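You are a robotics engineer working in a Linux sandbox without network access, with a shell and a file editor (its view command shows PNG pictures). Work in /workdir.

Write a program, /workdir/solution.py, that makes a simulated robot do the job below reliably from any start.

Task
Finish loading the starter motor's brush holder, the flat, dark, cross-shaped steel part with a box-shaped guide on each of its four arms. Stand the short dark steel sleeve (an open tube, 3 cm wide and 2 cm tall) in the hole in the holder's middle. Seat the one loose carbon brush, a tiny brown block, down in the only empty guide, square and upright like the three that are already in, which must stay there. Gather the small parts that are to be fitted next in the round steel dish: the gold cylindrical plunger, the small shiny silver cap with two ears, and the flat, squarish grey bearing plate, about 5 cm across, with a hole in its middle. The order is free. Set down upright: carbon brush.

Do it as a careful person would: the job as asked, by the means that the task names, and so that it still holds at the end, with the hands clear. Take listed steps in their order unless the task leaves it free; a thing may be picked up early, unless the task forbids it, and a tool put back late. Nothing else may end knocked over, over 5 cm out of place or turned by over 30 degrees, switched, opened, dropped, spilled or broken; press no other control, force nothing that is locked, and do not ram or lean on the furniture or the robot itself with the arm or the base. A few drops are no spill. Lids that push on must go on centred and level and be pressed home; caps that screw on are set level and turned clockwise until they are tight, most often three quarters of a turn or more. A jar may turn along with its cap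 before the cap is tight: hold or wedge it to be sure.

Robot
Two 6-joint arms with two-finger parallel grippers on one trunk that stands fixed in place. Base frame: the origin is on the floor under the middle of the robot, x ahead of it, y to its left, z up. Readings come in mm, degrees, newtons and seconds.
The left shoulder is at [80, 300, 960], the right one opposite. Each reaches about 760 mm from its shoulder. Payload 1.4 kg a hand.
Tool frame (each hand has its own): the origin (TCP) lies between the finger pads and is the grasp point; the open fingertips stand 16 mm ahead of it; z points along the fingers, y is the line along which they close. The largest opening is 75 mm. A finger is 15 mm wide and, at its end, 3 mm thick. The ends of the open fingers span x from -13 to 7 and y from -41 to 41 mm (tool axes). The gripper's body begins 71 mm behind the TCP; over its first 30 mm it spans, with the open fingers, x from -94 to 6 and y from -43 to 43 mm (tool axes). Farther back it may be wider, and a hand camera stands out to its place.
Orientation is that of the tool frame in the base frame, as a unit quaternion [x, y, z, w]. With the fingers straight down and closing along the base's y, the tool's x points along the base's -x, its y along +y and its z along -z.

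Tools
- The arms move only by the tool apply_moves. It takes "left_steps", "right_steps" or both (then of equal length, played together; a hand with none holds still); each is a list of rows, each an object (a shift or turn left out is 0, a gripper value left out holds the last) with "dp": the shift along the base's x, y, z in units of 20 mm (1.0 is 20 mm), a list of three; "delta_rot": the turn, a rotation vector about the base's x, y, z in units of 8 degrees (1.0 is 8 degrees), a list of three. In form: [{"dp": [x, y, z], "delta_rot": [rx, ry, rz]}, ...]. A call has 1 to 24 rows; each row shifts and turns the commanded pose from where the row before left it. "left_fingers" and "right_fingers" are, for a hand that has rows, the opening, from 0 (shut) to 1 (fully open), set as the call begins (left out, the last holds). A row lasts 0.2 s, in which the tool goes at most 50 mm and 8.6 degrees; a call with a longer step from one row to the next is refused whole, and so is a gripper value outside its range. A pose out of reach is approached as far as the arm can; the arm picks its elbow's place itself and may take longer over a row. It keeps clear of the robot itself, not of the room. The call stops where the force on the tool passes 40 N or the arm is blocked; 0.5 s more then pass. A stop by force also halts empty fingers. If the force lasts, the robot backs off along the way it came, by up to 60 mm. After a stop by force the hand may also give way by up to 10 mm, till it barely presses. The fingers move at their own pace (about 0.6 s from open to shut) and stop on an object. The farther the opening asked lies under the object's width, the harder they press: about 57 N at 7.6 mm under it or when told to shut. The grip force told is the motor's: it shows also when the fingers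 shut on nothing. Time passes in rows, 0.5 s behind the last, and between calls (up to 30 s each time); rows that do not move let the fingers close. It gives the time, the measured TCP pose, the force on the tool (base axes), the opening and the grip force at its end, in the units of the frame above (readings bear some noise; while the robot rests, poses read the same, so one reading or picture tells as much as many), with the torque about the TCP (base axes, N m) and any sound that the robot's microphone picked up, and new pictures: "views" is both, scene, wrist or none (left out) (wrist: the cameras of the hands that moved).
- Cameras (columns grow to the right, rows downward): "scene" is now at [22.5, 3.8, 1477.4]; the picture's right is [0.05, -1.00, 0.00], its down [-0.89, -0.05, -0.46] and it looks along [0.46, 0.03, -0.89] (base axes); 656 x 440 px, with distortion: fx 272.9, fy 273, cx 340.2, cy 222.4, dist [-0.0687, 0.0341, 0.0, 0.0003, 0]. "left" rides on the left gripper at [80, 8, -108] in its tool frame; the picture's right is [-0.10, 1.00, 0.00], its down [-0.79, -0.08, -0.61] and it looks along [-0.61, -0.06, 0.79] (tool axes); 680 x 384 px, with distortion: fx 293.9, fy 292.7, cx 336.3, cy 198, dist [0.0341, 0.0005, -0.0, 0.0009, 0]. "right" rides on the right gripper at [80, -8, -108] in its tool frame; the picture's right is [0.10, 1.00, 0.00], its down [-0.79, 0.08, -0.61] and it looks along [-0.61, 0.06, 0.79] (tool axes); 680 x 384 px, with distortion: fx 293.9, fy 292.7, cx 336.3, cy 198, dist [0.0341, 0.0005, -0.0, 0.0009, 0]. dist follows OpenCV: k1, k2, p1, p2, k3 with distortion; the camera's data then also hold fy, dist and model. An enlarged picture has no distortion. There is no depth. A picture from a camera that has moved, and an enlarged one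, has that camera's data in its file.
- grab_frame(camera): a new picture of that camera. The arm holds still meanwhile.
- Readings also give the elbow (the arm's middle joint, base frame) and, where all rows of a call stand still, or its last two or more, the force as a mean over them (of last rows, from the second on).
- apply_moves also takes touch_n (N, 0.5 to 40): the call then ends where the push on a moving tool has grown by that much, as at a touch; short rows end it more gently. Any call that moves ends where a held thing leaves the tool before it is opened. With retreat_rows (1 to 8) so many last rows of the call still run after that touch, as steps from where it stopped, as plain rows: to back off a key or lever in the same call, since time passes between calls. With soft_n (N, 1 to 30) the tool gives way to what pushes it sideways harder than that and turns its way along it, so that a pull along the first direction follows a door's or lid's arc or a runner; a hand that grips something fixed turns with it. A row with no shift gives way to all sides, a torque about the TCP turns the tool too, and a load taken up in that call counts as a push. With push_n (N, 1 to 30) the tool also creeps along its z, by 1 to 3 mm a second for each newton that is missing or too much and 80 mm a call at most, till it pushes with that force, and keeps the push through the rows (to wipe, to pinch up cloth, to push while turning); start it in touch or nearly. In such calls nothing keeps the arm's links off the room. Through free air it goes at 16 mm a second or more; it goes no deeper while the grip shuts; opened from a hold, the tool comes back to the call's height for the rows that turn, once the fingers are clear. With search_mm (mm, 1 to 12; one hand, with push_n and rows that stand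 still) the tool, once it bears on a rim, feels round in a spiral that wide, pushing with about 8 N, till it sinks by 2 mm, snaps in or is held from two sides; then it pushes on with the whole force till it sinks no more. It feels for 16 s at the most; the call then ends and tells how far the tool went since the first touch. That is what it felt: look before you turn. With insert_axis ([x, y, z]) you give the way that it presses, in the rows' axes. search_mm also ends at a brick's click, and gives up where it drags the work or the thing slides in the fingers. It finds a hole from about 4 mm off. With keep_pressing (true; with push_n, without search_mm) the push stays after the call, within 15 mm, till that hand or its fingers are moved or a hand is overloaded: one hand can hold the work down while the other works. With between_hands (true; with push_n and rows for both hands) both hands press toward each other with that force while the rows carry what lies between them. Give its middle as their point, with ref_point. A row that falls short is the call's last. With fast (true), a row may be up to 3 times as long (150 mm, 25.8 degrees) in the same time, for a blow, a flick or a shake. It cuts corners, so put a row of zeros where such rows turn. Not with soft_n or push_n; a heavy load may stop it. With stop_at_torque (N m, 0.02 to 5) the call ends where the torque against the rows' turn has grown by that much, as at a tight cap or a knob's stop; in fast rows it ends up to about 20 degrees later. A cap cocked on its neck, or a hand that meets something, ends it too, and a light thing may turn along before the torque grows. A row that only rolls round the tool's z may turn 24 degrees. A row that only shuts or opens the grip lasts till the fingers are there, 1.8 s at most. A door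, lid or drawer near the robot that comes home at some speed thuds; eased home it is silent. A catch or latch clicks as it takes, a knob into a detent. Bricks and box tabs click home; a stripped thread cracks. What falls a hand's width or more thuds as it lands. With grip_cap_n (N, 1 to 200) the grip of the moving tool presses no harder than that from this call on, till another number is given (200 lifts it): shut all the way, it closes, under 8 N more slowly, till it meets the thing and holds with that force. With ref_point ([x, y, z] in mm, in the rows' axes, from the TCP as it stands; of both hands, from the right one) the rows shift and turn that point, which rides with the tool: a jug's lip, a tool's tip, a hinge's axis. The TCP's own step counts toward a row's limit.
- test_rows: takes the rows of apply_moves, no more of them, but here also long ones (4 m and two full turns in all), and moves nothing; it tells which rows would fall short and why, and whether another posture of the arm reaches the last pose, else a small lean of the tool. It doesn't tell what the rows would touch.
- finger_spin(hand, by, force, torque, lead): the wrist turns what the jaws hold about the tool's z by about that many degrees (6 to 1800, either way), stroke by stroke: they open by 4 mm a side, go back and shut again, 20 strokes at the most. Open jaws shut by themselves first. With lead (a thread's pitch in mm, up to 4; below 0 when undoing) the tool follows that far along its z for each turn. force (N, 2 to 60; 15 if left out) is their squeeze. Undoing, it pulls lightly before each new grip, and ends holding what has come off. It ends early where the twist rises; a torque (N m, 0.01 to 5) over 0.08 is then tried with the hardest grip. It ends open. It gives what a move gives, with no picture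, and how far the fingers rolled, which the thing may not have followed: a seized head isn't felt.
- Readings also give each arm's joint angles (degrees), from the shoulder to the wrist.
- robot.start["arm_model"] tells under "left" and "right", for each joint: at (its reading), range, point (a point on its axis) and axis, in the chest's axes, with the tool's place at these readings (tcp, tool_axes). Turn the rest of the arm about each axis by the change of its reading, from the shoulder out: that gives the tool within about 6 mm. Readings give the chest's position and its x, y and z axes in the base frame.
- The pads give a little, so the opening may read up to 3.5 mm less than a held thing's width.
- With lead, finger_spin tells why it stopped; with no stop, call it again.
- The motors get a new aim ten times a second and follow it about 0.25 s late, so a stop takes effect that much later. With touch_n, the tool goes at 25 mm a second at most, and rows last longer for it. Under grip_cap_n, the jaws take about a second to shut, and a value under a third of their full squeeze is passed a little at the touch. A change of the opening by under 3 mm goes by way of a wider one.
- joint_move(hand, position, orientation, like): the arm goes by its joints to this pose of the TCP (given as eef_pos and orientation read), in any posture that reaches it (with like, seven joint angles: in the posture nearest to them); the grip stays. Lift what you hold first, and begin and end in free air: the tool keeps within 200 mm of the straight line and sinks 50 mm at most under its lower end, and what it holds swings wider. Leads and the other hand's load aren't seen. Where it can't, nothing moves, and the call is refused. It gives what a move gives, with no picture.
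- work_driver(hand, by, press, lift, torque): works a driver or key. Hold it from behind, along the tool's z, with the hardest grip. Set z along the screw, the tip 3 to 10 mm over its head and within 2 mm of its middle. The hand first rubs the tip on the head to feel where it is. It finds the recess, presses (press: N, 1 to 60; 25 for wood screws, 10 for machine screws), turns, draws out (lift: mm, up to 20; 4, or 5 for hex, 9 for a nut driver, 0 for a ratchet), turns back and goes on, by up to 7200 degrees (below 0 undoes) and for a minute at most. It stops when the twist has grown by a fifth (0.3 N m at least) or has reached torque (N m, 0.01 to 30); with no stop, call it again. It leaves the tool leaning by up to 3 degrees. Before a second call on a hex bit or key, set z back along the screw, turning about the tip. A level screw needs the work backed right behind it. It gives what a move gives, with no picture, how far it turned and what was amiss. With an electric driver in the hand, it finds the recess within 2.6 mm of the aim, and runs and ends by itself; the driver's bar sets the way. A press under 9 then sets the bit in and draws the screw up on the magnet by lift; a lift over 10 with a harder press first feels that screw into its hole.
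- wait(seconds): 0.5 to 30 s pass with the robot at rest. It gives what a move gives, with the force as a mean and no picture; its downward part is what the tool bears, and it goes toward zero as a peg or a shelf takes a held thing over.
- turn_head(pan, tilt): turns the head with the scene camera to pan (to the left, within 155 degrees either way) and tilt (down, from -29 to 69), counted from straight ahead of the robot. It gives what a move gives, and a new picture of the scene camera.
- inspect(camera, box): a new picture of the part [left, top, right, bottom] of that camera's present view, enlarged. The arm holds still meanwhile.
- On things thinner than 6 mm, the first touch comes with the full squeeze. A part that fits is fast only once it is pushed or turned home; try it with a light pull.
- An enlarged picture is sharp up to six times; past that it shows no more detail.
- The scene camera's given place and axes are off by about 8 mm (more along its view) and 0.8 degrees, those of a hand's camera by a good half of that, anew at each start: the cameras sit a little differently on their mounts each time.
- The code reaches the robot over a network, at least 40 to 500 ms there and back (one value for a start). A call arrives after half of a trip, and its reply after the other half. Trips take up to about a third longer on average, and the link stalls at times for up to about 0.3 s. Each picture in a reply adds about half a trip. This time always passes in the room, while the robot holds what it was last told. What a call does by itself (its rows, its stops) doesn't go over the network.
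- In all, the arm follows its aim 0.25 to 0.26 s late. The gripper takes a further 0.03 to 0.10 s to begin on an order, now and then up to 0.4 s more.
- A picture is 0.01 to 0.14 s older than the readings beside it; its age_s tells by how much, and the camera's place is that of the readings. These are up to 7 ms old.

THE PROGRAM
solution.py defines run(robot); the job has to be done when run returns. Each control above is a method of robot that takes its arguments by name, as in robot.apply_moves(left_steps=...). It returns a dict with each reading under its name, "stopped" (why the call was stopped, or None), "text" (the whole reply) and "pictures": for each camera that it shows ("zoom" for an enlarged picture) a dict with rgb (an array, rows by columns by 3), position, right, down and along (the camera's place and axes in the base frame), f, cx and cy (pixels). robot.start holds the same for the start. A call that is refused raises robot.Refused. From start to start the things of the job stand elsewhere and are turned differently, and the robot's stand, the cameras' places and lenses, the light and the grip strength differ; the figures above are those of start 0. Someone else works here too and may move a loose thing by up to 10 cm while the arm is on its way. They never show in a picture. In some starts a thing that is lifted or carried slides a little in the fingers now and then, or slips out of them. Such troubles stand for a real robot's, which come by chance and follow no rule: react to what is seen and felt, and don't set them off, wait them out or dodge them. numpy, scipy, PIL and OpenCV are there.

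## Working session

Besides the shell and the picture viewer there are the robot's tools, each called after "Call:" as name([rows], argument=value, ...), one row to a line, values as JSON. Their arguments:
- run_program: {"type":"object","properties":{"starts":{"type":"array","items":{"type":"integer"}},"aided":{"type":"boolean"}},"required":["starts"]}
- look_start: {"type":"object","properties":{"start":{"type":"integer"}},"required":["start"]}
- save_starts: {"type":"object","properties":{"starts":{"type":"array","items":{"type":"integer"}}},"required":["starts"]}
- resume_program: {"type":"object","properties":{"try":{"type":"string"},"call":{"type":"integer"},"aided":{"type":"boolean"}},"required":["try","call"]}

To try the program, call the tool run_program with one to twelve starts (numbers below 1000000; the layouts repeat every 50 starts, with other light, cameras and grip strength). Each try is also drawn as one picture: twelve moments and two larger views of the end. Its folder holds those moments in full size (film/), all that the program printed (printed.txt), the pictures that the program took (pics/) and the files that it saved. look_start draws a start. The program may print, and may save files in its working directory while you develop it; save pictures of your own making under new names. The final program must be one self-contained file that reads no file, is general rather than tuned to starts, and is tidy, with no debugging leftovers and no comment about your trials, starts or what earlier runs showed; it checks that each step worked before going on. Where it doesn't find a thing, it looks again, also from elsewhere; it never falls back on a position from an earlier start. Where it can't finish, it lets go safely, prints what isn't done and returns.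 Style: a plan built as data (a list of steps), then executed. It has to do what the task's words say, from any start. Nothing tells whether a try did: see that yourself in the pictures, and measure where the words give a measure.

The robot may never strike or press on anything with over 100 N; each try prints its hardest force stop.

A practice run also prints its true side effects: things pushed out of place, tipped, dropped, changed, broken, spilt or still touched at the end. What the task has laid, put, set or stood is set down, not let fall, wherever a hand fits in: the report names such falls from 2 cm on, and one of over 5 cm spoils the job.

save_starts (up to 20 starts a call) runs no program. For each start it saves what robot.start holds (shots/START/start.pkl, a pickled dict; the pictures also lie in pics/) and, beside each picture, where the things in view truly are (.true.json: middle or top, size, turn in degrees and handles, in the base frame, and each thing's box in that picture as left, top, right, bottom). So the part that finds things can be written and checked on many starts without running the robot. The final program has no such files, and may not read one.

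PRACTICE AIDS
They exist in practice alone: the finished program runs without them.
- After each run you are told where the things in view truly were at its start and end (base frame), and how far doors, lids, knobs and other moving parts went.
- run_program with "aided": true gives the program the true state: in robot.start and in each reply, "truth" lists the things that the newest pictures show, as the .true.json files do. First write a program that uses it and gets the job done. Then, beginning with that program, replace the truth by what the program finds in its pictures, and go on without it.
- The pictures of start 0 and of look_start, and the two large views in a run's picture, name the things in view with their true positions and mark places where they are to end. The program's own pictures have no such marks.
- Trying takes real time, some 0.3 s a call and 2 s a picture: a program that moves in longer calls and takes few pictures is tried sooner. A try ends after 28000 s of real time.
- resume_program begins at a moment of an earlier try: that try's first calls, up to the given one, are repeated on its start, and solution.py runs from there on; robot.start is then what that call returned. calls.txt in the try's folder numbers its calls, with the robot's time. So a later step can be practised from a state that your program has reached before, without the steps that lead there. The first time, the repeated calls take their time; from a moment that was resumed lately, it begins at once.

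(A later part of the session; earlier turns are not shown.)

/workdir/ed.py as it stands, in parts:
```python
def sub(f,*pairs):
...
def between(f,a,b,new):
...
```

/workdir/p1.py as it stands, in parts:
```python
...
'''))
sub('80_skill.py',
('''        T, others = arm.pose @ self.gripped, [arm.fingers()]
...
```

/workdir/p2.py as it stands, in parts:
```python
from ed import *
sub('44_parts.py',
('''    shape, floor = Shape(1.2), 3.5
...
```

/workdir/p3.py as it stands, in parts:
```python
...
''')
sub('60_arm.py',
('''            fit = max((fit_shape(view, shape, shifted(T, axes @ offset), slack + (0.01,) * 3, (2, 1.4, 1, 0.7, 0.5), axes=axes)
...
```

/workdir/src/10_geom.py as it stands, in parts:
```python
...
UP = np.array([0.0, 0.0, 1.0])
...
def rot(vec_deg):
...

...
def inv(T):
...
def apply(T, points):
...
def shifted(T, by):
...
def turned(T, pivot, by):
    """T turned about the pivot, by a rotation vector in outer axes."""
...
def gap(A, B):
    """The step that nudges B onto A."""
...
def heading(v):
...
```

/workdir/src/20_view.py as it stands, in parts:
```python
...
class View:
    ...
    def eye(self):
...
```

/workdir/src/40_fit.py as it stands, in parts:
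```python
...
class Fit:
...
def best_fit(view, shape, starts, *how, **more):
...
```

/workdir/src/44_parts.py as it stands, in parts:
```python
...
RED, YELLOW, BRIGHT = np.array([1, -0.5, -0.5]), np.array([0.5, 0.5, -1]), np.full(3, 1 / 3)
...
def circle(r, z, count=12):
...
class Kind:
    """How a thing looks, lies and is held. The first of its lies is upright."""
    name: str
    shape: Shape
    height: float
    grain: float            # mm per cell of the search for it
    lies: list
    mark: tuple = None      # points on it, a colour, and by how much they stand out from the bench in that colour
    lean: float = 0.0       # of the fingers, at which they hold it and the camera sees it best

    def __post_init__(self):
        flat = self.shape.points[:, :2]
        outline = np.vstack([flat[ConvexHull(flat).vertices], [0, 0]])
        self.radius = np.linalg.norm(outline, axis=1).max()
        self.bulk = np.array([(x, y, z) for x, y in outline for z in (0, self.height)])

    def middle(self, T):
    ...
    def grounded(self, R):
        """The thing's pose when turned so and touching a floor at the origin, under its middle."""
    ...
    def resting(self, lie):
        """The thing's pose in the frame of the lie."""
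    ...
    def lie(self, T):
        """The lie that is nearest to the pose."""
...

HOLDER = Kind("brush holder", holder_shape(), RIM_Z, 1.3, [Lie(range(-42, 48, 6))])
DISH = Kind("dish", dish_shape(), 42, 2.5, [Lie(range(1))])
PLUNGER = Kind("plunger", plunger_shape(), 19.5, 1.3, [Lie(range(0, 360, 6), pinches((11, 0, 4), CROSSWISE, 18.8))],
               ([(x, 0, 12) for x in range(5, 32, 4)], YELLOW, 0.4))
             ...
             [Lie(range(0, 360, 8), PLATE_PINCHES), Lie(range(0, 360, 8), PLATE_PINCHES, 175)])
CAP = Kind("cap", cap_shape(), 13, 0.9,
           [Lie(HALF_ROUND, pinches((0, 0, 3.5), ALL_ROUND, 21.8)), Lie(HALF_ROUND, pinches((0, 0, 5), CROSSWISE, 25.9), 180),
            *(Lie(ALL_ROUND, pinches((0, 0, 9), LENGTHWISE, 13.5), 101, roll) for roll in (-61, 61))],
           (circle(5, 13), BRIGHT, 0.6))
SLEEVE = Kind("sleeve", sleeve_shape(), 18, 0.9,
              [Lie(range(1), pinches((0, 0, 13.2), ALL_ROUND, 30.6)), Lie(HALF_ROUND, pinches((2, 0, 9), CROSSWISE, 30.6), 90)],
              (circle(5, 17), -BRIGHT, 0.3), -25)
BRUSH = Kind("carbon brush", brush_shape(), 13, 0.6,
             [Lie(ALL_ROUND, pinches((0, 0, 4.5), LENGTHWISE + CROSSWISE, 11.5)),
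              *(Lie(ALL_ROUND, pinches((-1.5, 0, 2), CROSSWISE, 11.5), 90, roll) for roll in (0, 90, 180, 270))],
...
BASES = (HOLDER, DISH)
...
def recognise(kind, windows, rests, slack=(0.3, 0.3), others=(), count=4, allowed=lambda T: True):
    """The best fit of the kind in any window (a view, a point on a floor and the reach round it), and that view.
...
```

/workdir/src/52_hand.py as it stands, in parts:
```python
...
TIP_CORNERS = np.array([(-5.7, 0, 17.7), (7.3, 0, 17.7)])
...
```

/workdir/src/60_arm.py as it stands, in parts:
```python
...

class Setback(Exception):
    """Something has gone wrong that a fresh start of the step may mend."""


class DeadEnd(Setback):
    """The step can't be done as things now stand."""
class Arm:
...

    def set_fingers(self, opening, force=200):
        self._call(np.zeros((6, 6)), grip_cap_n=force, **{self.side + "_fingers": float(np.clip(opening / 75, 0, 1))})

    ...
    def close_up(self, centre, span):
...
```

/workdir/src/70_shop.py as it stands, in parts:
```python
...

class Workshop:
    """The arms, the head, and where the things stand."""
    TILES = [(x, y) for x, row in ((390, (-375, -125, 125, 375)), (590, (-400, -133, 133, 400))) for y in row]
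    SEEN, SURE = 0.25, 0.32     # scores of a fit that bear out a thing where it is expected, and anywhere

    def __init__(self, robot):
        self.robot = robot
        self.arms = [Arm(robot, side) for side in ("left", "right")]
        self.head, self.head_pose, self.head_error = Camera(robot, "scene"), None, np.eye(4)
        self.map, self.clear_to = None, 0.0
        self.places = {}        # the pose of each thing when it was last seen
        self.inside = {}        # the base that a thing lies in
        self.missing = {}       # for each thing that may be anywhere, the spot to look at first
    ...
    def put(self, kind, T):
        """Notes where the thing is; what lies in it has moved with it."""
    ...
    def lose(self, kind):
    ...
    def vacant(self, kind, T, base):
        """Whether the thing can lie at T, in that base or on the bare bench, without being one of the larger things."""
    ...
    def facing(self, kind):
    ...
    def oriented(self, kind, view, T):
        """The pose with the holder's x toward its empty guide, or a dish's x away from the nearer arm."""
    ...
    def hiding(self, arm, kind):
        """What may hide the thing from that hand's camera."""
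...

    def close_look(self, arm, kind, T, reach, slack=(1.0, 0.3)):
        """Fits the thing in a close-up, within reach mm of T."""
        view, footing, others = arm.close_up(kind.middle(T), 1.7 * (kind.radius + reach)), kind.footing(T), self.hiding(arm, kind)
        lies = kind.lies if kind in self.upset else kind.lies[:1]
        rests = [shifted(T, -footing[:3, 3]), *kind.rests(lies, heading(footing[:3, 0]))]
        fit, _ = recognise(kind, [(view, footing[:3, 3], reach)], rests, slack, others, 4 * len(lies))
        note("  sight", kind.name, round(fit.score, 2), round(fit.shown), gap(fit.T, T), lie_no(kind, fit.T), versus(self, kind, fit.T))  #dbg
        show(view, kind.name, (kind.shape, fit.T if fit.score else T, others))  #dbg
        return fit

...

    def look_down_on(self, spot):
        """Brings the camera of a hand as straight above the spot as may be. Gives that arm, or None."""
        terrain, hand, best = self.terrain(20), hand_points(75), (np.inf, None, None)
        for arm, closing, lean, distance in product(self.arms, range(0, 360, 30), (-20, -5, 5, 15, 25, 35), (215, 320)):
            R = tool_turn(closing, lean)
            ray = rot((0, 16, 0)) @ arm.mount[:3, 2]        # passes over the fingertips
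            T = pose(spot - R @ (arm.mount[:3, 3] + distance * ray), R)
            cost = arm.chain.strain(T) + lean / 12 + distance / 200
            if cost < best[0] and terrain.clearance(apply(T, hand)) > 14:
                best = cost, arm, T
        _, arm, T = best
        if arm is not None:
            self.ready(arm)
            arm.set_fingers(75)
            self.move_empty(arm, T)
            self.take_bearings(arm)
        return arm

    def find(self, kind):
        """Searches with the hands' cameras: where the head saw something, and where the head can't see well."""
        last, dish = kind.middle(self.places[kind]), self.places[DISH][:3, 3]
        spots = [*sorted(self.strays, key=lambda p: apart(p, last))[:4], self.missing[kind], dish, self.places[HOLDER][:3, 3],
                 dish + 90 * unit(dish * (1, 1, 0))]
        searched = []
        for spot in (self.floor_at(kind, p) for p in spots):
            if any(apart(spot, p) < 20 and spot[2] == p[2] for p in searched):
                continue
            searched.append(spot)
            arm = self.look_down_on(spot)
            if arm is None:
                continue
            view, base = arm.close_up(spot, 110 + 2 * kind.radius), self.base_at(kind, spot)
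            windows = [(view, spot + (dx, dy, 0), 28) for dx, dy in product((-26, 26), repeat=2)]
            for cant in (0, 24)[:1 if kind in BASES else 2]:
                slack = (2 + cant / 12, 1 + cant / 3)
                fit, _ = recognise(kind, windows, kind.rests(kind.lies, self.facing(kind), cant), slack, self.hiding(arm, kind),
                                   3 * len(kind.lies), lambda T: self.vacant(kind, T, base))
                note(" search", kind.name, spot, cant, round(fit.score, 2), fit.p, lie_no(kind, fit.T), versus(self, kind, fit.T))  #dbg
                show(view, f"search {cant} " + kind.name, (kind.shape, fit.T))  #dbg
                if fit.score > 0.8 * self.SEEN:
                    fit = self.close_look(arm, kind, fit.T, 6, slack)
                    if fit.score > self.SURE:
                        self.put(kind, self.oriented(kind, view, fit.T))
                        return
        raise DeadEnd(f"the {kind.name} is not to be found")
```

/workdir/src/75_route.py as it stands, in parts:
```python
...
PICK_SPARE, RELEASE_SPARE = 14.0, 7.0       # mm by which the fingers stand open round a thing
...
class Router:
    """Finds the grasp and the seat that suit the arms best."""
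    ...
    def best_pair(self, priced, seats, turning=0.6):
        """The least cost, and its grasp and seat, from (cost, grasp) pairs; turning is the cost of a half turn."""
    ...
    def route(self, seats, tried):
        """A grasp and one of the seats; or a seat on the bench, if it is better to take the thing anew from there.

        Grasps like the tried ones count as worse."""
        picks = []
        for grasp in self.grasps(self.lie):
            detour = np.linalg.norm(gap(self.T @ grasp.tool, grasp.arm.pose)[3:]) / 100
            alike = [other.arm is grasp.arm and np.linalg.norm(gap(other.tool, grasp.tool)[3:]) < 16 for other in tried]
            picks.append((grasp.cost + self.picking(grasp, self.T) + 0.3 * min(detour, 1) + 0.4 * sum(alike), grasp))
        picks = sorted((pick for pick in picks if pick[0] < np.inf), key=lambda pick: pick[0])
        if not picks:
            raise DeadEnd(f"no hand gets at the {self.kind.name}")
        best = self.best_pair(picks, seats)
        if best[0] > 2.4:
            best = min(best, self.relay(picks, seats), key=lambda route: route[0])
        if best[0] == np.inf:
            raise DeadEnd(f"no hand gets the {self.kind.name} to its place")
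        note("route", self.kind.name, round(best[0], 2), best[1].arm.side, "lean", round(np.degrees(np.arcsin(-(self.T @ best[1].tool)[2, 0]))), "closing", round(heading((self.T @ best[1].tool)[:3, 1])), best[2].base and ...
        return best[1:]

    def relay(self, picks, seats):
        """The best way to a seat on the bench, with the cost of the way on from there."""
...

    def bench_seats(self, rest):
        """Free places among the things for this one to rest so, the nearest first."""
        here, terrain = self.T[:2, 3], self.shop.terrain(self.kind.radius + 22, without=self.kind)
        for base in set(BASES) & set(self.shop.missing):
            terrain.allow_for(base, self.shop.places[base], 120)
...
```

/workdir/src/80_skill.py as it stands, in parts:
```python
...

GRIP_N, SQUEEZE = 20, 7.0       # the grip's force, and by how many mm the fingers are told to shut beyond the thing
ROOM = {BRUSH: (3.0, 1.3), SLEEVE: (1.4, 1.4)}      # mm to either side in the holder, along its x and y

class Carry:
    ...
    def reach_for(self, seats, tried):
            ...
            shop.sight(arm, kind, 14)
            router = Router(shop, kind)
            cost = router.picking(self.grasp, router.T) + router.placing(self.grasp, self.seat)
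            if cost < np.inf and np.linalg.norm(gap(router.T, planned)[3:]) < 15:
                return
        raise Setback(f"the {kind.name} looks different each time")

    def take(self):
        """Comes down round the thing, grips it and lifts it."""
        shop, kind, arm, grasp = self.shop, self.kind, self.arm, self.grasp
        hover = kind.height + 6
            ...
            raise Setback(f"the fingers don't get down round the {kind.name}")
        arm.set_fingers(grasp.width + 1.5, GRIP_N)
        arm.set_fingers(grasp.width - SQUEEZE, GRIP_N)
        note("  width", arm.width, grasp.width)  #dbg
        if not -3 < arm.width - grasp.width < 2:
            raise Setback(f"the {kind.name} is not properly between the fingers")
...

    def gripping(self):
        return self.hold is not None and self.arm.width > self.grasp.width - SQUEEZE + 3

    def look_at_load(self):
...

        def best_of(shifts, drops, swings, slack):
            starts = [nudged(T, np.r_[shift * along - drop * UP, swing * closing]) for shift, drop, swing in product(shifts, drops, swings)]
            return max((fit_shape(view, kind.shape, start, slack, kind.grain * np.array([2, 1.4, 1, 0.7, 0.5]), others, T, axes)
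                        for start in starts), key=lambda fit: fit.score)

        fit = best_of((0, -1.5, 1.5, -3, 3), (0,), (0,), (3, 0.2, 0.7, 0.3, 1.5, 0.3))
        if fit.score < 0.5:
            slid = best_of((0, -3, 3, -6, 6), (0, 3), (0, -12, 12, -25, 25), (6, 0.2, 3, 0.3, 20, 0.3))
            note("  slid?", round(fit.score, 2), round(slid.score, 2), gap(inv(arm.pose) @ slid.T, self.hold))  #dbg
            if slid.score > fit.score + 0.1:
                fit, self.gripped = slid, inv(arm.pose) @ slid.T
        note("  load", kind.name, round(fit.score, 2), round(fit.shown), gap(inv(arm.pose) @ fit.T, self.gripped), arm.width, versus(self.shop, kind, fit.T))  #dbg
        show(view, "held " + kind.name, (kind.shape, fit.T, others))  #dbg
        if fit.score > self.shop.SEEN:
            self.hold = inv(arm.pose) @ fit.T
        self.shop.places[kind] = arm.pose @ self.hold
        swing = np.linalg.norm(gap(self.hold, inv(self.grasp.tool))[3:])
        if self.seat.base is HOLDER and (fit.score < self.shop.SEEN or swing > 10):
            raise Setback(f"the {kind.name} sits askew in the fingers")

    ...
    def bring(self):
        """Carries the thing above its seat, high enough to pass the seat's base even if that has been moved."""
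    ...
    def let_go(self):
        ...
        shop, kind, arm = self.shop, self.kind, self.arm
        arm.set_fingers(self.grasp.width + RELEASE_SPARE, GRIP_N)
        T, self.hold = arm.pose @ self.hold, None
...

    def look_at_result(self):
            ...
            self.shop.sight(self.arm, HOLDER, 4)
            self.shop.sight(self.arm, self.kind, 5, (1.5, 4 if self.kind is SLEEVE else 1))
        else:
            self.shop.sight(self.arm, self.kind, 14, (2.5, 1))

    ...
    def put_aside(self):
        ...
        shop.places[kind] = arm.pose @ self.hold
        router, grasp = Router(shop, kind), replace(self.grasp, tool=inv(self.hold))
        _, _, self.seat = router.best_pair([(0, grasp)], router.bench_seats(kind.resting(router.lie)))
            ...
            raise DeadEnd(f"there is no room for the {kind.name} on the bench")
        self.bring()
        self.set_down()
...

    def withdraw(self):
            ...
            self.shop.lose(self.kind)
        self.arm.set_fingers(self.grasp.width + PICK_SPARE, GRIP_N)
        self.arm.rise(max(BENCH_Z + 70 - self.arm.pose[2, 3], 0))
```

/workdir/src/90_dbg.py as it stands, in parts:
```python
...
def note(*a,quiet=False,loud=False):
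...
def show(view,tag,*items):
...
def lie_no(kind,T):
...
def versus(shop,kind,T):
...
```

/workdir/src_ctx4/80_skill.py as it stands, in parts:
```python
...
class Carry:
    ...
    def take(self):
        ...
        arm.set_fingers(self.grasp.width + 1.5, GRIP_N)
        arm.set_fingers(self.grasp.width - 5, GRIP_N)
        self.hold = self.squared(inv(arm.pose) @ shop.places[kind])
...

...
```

View /workdir/v/a.jpg

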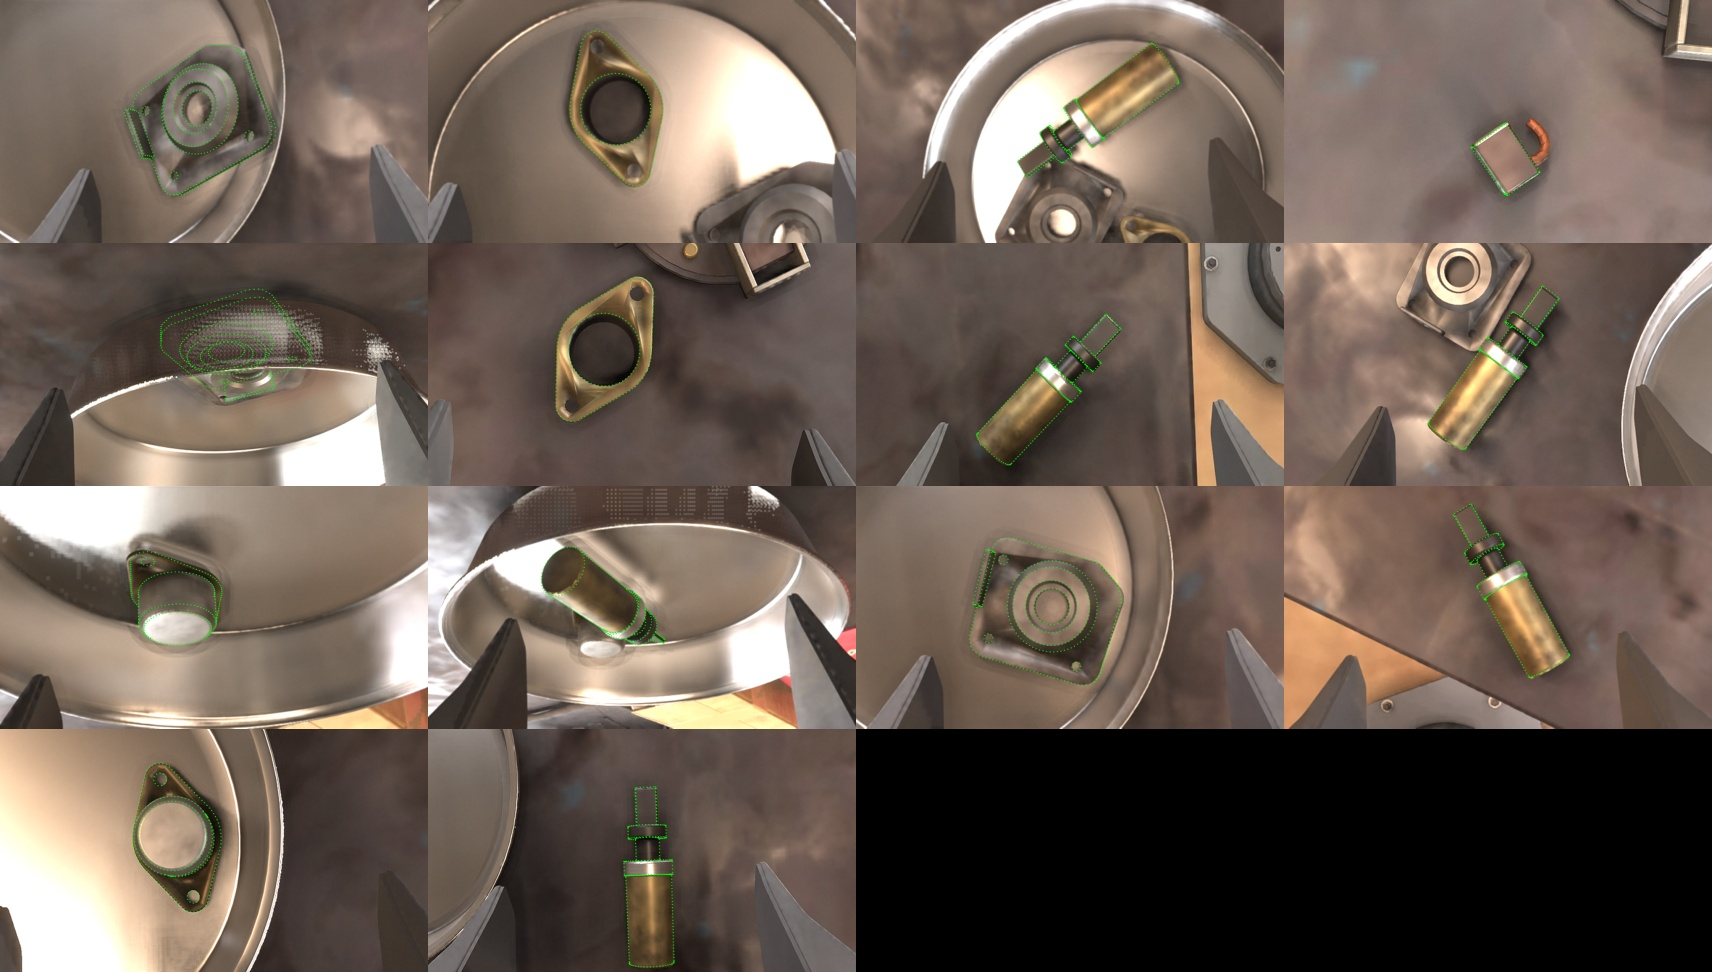

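```bash
cd /workdir
cat > p4.py <<'E'
from ed import *
sub('44_parts.py',
('''    grain: float            # mm per cell of the search for it
''','''    grain: float            # mm per cell of the search for it
    clarity: float          # the usual score of a good fit in a close-up
'''),
('''see it best
''','''see it best
    grip: float = 20.0      # N
'''),
('RIM_Z, 1.3, [Lie','RIM_Z, 1.3, 0.72, [Lie'),('42, 2.5, [Lie','42, 2.5, 0.5, [Lie'),('19.5, 1.3, [Lie','19.5, 1.3, 0.44, [Lie'),
('9, 1.1,\n','9, 1.1, 0.6,\n'),('13, 0.9,\n','13, 0.9, 0.52,\n'),('18, 0.9,\n','18, 0.9, 0.65,\n'),('13, 0.6,\n','13, 0.6, 0.72,\n'),
('-BRIGHT, 0.3), -25)','-BRIGHT, 0.3), -25, 45)'))
sub('70_shop.py',
('''    SEEN, SURE = 0.25, 0.32     # scores of a fit that bear out a thing where it is expected, and anywhere
''','''    SEEN, SURE = 0.25, 0.32     # scores in the head's pictures that bear out a thing, and one that isn't expected there
'''))
between('70_shop.py','    def close_look','    def look_down_on','''    def close_look(self, arm, kind, T, reach, slack=(1.0, 0.3), cant=0.0):
        """Fits the thing in a close-up, within reach mm of T; with a cant, also leaning by so much under its top."""
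        view, footing, others = arm.close_up(kind.middle(T), 1.7 * (kind.radius + reach)), kind.footing(T), self.hiding(arm, kind)
        lies = kind.lies if kind in self.upset else kind.lies[:1]
        rests = [shifted(T, -footing[:3, 3]), *kind.rests(lies, heading(footing[:3, 0]))]
        fit, _ = recognise(kind, [(view, footing[:3, 3], reach)], rests, slack, others, 4 * len(lies))
        if cant and fit.score:
            starts = [turned(fit.T, apply(fit.T, kind.height * UP), by) for by in (0 * UP, *circle(cant, 0, 8))]
            fit = best_fit(view, kind.shape, starts, (2, 2, 1.5, 4, 4, 8), (0.9, 0.7, 0.5, 0.4), others)
        note("  sight", kind.name, round(fit.score, 2), round(fit.shown), gap(fit.T, T), lie_no(kind, fit.T), versus(self, kind, fit.T))  #dbg
        show(view, kind.name, (kind.shape, fit.T if fit.score else T, others))  #dbg
        return fit

    def sight(self, arm, kind, reach, slack=(1.0, 0.3), cant=0.0, least=LIKELY):
        """Finds just where the thing is, within reach mm of where it should be."""
        fit = self.close_look(arm, kind, self.places[kind], reach, slack, cant)
        if fit.score < least * kind.clarity:
            self.lose(kind)
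            raise Setback(f"the {kind.name} is not where it should be")
        self.put(kind, fit.T)

''')
sub('70_shop.py',('''class Workshop:
''','''LIKELY, CERTAIN = 0.5, 0.66     # shares of a thing's usual score that bear it out where it is expected, and anywhere


class Workshop:
'''))
between('70_shop.py','            for cant in (0, 24)[:1','        raise DeadEnd(f"the {kind.name} is not to be found")','''            best, slack = Fit(np.eye(4), 0.0, 0.0), None
            for cant in (0, 24)[:1 if kind in BASES else 2]:
                doubt = (2 + cant / 12, 1 + cant / 3)
                fit, _ = recognise(kind, windows, kind.rests(kind.lies, self.facing(kind), cant), doubt, self.hiding(arm, kind),
                                   3 * len(kind.lies), lambda T: self.vacant(kind, T, base))
                note(" search", kind.name, spot, cant, round(fit.score, 2), fit.p, lie_no(kind, fit.T), versus(self, kind, fit.T))  #dbg
                show(view, f"search {cant} " + kind.name, (kind.shape, fit.T))  #dbg
                if fit.score > best.score + 0.1:
                    best, slack = fit, doubt
            if best.score > 0.8 * LIKELY * kind.clarity:
                fit = self.close_look(arm, kind, best.T, 6, slack)
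                if fit.score > CERTAIN * kind.clarity:
                    self.put(kind, self.oriented(kind, view, fit.T))
                    return
''')
sub('75_route.py',
('''        best = self.best_pair(picks, seats)
        if best[0] > 2.4:
            best = min(best, self.relay(picks, seats), key=lambda route: route[0])
''','''        if self.lie.tip and any(seat.base is HOLDER for seat in seats):
            best = self.righting(picks)
        else:
            best = self.best_pair(picks, seats)
            if best[0] > 2.4:
                best = min(best, self.relay(picks, seats), key=lambda route: route[0])
'''),
('''    def bench_seats(self, rest):''','''    def righting(self, picks):
        """The best way to a seat on the bench from which a thing that has fallen over tips upright."""
        rests = {tilt: self.kind.grounded(rot((0, tilt - self.lie.tip, 0)) @ self.lie.turn) for tilt in (10, 25)}
        return self.best_pair(picks, [replace(seat, cost=seat.cost + tilt / 30)
                                      for tilt, rest in rests.items() for seat in self.bench_seats(rest)[:240]])

    def bench_seats(self, rest):'''))
sub('80_skill.py',
('''GRIP_N, SQUEEZE = 20, 7.0       # the grip's force, and by how many mm the fingers are told to shut beyond the thing
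''','''SQUEEZE = 9.0       # mm by which the fingers are told to shut beyond the thing
'''),
('''        arm.set_fingers(grasp.width + 1.5, GRIP_N)
        arm.set_fingers(grasp.width - SQUEEZE, GRIP_N)
''','''        arm.set_fingers(grasp.width + 1.5)
        for force in sorted({GENTLE_N, kind.grip}):
            arm.set_fingers(grasp.width - SQUEEZE, force)
'''),
('if not -3 < arm.width - grasp.width < 2:','if not -4 < arm.width - grasp.width < 2:'),
('self.grasp.width - SQUEEZE + 3','self.grasp.width - 5'),
('arm.set_fingers(self.grasp.width + RELEASE_SPARE, GRIP_N)','arm.set_fingers(self.grasp.width + RELEASE_SPARE)'),
('self.arm.set_fingers(self.grasp.width + PICK_SPARE, GRIP_N)','self.arm.set_fingers(self.grasp.width + PICK_SPARE)'),
('''            self.shop.sight(self.arm, self.kind, 5, (1.5, 4 if self.kind is SLEEVE else 1))
''','''            self.shop.sight(self.arm, self.kind, 5, (1.5, 1), 6 * (self.kind is SLEEVE), CERTAIN)
'''))
between('80_skill.py','        def best_of(','        note("  load"','''        def best_of(shifts, drops, swings, slack):
            starts = [shifted(turned(T, apply(arm.pose, TIP_CORNERS).mean(0), swing * closing), shift * along - drop * UP)
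                      for shift, drop, swing in product(shifts, drops, swings)]
            return best_fit(view, kind.shape, starts, slack, kind.grain * np.array([2, 1.4, 1, 0.7, 0.5]), others, T, axes)

        fit = best_of((0, -1.5, 1.5, -3, 3), (0,), (0,), (3, 0.2, 0.7, 0.3, 1.5, 0.3))
        if fit.score < 0.8 * kind.clarity or kind is SLEEVE:
            slid = best_of((0, -2.5, 2.5, -5, 5), (0, 3), (0, -8, 8, -16, 16, -25, 25), (6, 0.2, 3, 0.3, 20, 0.3))
            note("  slid?", round(fit.score, 2), round(slid.score, 2), gap(inv(arm.pose) @ slid.T, self.hold))  #dbg
            if slid.score > fit.score + (0.04 if kind is SLEEVE else 0.1):
                fit, self.gripped = slid, inv(arm.pose) @ slid.T
''')
sub('80_skill.py',
('''        if fit.score > self.shop.SEEN:
            self.hold''','''        seen = fit.score > LIKELY * kind.clarity
        if seen:
            self.hold'''),
('(fit.score < self.shop.SEEN or swing > 10)','(swing > 12 or not seen)'))
between('80_skill.py','        router, grasp = Router(shop, kind), replace','        self.bring()','''        router = Router(shop, kind)
        seats = router.bench_seats(kind.resting(router.lie))
        for self.hold in (self.hold, inv(self.grasp.tool)):
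            _, _, self.seat = router.best_pair([(0, replace(self.grasp, tool=inv(self.hold)))], seats)
            if self.seat is not None:
                break
        else:
            raise DeadEnd(f"there is no room for the {kind.name} on the bench")
''')
sub('60_arm.py',('def set_fingers(self, opening, force=200):','def set_fingers(self, opening, force=GENTLE_N):'),
('''class Setback(Exception):''','''GENTLE_N = 20.0


class Setback(Exception):'''))
E
python p4.py && python build.py && grep -n "GRIP_N" src/*.py; python fake.py 0 27
```

```text
Traceback (most recent call last):
  File "/workdir/p4.py", line 2, in <module>
    sub('44_parts.py',
    ~~~^^^^^^^^^^^^^^^
  File "/workdir/ed.py", line 4, in sub
    assert s.count(a)==1,(f,s.count(a),a);s=s.replace(a,b)
           ^^^^^^^^^^^^^
AssertionError: ('/workdir/src/44_parts.py', 0, 'see it best\n')
Traceback (most recent call last):
  File "/workdir/fake.py", line 32, in <module>
    R=Fake(S);shop=Workshop(R);shop.map=type("M",(),dict(is_clear=lambda s,p:np.ones(len(p),bool)))();shop.park();t=time.time();out=[]
                                                                                                      ~~~~~~~~~^^
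  File "/workdir/src/70_shop.py", line 60, in park
    self.move_empty(arm, arm.home)
    ~~~~~~~~~~~~~~~^^^^^^^^^^^^^^^
  File "/workdir/src/70_shop.py", line 54, in move_empty
    arm.travel(goal, terrain, hand_points(arm.width), 14 if self.places else 80)
    ~~~~~~~~~~^^^^^^^^^^^^^^^^^^^^^^^^^^^^^^^^^^^^^^^^^^^^^^^^^^^^^^^^^^^^^^^^^^
  File "/workdir/src/60_arm.py", line 125, in travel
    self.go(self.upward(lifts[0]) + self.paced([self.angles(T) for T in poses], 30))
    ~~~~~~~^^^^^^^^^^^^^^^^^^^^^^^^^^^^^^^^^^^^^^^^^^^^^^^^^^^^^^^^^^^^^^^^^^^^^^^^^
  File "/workdir/src/60_arm.py", line 73, in go
    self._call(steps[max(end - 24, 0):end])
    ~~~~~~~~~~^^^^^^^^^^^^^^^^^^^^^^^^^^^^^
  File "/workdir/src/60_arm.py", line 45, in _call
    self._read(reply)
    ~~~~~~~~~~^^^^^^^
  File "/workdir/src/60_arm.py", line 28, in _read
    self.q, self.width = np.array(reply[self.side + "_joint angles"])[Chain.JOINTS], reply[self.side + "_gripper_width"]
                                  ~~~~~^^^^^^^^^^^^^^^^^^^^^^^^^^^^^
KeyError: 'left_joint angles'
```

```bash
cd /workdir && cat p4.py && wc -l src/*
```

```text
from ed import *
sub('44_parts.py',
('''    grain: float            # mm per cell of the search for it
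''','''    grain: float            # mm per cell of the search for it
    clarity: float          # the usual score of a good fit in a close-up
'''),
('''see it best
''','''see it best
    grip: float = 20.0      # N
'''),
('RIM_Z, 1.3, [Lie','RIM_Z, 1.3, 0.72, [Lie'),('42, 2.5, [Lie','42, 2.5, 0.5, [Lie'),('19.5, 1.3, [Lie','19.5, 1.3, 0.44, [Lie'),
('9, 1.1,\n','9, 1.1, 0.6,\n'),('13, 0.9,\n','13, 0.9, 0.52,\n'),('18, 0.9,\n','18, 0.9, 0.65,\n'),('13, 0.6,\n','13, 0.6, 0.72,\n'),
('-BRIGHT, 0.3), -25)','-BRIGHT, 0.3), -25, 45)'))
sub('70_shop.py',
('''    SEEN, SURE = 0.25, 0.32     # scores of a fit that bear out a thing where it is expected, and anywhere
''','''    SEEN, SURE = 0.25, 0.32     # scores in the head's pictures that bear out a thing, and one that isn't expected there
'''))
between('70_shop.py','    def close_look','    def look_down_on','''    def close_look(self, arm, kind, T, reach, slack=(1.0, 0.3), cant=0.0):
        """Fits the thing in a close-up, within reach mm of T; with a cant, also leaning by so much under its top."""
        view, footing, others = arm.close_up(kind.middle(T), 1.7 * (kind.radius + reach)), kind.footing(T), self.hiding(arm, kind)
        lies = kind.lies if kind in self.upset else kind.lies[:1]
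        rests = [shifted(T, -footing[:3, 3]), *kind.rests(lies, heading(footing[:3, 0]))]
        fit, _ = recognise(kind, [(view, footing[:3, 3], reach)], rests, slack, others, 4 * len(lies))
        if cant and fit.score:
            starts = [turned(fit.T, apply(fit.T, kind.height * UP), by) for by in (0 * UP, *circle(cant, 0, 8))]
            fit = best_fit(view, kind.shape, starts, (2, 2, 1.5, 4, 4, 8), (0.9, 0.7, 0.5, 0.4), others)
        note("  sight", kind.name, round(fit.score, 2), round(fit.shown), gap(fit.T, T), lie_no(kind, fit.T), versus(self, kind, fit.T))  #dbg
        show(view, kind.name, (kind.shape, fit.T if fit.score else T, others))  #dbg
        return fit

    def sight(self, arm, kind, reach, slack=(1.0, 0.3), cant=0.0, least=LIKELY):
        """Finds just where the thing is, within reach mm of where it should be."""
        fit = self.close_look(arm, kind, self.places[kind], reach, slack, cant)
        if fit.score < least * kind.clarity:
            self.lose(kind)
            raise Setback(f"the {kind.name} is not where it should be")
        self.put(kind, fit.T)

''')
sub('70_shop.py',('''class Workshop:
''','''LIKELY, CERTAIN = 0.5, 0.66     # shares of a thing's usual score that bear it out where it is expected, and anywhere


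class Workshop:
'''))
between('70_shop.py','            for cant in (0, 24)[:1','        raise DeadEnd(f"the {kind.name} is not to be found")','''            best, slack = Fit(np.eye(4), 0.0, 0.0), None
            for cant in (0, 24)[:1 if kind in BASES else 2]:
                doubt = (2 + cant / 12, 1 + cant / 3)
                fit, _ = recognise(kind, windows, kind.rests(kind.lies, self.facing(kind), cant), doubt, self.hiding(arm, kind),
                                   3 * len(kind.lies), lambda T: self.vacant(kind, T, base))
                note(" search", kind.name, spot, cant, round(fit.score, 2), fit.p, lie_no(kind, fit.T), versus(self, kind, fit.T))  #dbg
                show(view, f"search {cant} " + kind.name, (kind.shape, fit.T))  #dbg
                if fit.score > best.score + 0.1:
                    best, slack = fit, doubt
            if best.score > 0.8 * LIKELY * kind.clarity:
                fit = self.close_look(arm, kind, best.T, 6, slack)
                if fit.score > CERTAIN * kind.clarity:
                    self.put(kind, self.oriented(kind, view, fit.T))
                    return
''')
sub('75_route.py',
('''        best = self.best_pair(picks, seats)
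        if best[0] > 2.4:
            best = min(best, self.relay(picks, seats), key=lambda route: route[0])
''','''        if self.lie.tip and any(seat.base is HOLDER for seat in seats):
            best = self.righting(picks)
        else:
            best = self.best_pair(picks, seats)
            if best[0] > 2.4:
                best = min(best, self.relay(picks, seats), key=lambda route: route[0])
'''),
('''    def bench_seats(self, rest):''','''    def righting(self, picks):
        """The best way to a seat on the bench from which a thing that has fallen over tips upright."""
        rests = {tilt: self.kind.grounded(rot((0, tilt - self.lie.tip, 0)) @ self.lie.turn) for tilt in (10, 25)}
        return self.best_pair(picks, [replace(seat, cost=seat.cost + tilt / 30)
                                      for tilt, rest in rests.items() for seat in self.bench_seats(rest)[:240]])

    def bench_seats(self, rest):'''))
sub('80_skill.py',
('''GRIP_N, SQUEEZE = 20, 7.0       # the grip's force, and by how many mm the fingers are told to shut beyond the thing
''','''SQUEEZE = 9.0       # mm by which the fingers are told to shut beyond the thing
'''),
('''        arm.set_fingers(grasp.width + 1.5, GRIP_N)
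        arm.set_fingers(grasp.width - SQUEEZE, GRIP_N)
''','''        arm.set_fingers(grasp.width + 1.5)
        for force in sorted({GENTLE_N, kind.grip}):
            arm.set_fingers(grasp.width - SQUEEZE, force)
'''),
('if not -3 < arm.width - grasp.width < 2:','if not -4 < arm.width - grasp.width < 2:'),
('self.grasp.width - SQUEEZE + 3','self.grasp.width - 5'),
('arm.set_fingers(self.grasp.width + RELEASE_SPARE, GRIP_N)','arm.set_fingers(self.grasp.width + RELEASE_SPARE)'),
('self.arm.set_fingers(self.grasp.width + PICK_SPARE, GRIP_N)','self.arm.set_fingers(self.grasp.width + PICK_SPARE)'),
('''            self.shop.sight(self.arm, self.kind, 5, (1.5, 4 if self.kind is SLEEVE else 1))
''','''            self.shop.sight(self.arm, self.kind, 5, (1.5, 1), 6 * (self.kind is SLEEVE), CERTAIN)
'''))
between('80_skill.py','        def best_of(','        note("  load"','''        def best_of(shifts, drops, swings, slack):
            starts = [shifted(turned(T, apply(arm.pose, TIP_CORNERS).mean(0), swing * closing), shift * along - drop * UP)
                      for shift, drop, swing in product(shifts, drops, swings)]
            return best_fit(view, kind.shape, starts, slack, kind.grain * np.array([2, 1.4, 1, 0.7, 0.5]), others, T, axes)

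        fit = best_of((0, -1.5, 1.5, -3, 3), (0,), (0,), (3, 0.2, 0.7, 0.3, 1.5, 0.3))
        if fit.score < 0.8 * kind.clarity or kind is SLEEVE:
            slid = best_of((0, -2.5, 2.5, -5, 5), (0, 3), (0, -8, 8, -16, 16, -25, 25), (6, 0.2, 3, 0.3, 20, 0.3))
            note("  slid?", round(fit.score, 2), round(slid.score, 2), gap(inv(arm.pose) @ slid.T, self.hold))  #dbg
            if slid.score > fit.score + (0.04 if kind is SLEEVE else 0.1):
                fit, self.gripped = slid, inv(arm.pose) @ slid.T
''')
sub('80_skill.py',
('''        if fit.score > self.shop.SEEN:
            self.hold''','''        seen = fit.score > LIKELY * kind.clarity
        if seen:
            self.hold'''),
('(fit.score < self.shop.SEEN or swing > 10)','(swing > 12 or not seen)'))
between('80_skill.py','        router, grasp = Router(shop, kind), replace','        self.bring()','''        router = Router(shop, kind)
        seats = router.bench_seats(kind.resting(router.lie))
        for self.hold in (self.hold, inv(self.grasp.tool)):
            _, _, self.seat = router.best_pair([(0, replace(self.grasp, tool=inv(self.hold)))], seats)
            if self.seat is not None:
                break
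        else:
            raise DeadEnd(f"there is no room for the {kind.name} on the bench")
''')
sub('60_arm.py',('def set_fingers(self, opening, force=200):','def set_fingers(self, opening, force=GENTLE_N):'),
('''class Setback(Exception):''','''GENTLE_N = 20.0


class Setback(Exception):'''))
   83 src/10_geom.py
   89 src/20_view.py
   92 src/30_shape.py
   93 src/40_fit.py
   58 src/42_search.py
  227 src/44_parts.py
  126 src/45_map.py
   95 src/50_chain.py
   86 src/52_hand.py
  199 src/60_arm.py
  255 src/70_shop.py
  125 src/75_route.py
  202 src/80_skill.py
  106 src/85_plan.py
   61 src/90_dbg.py
 1897 total
```

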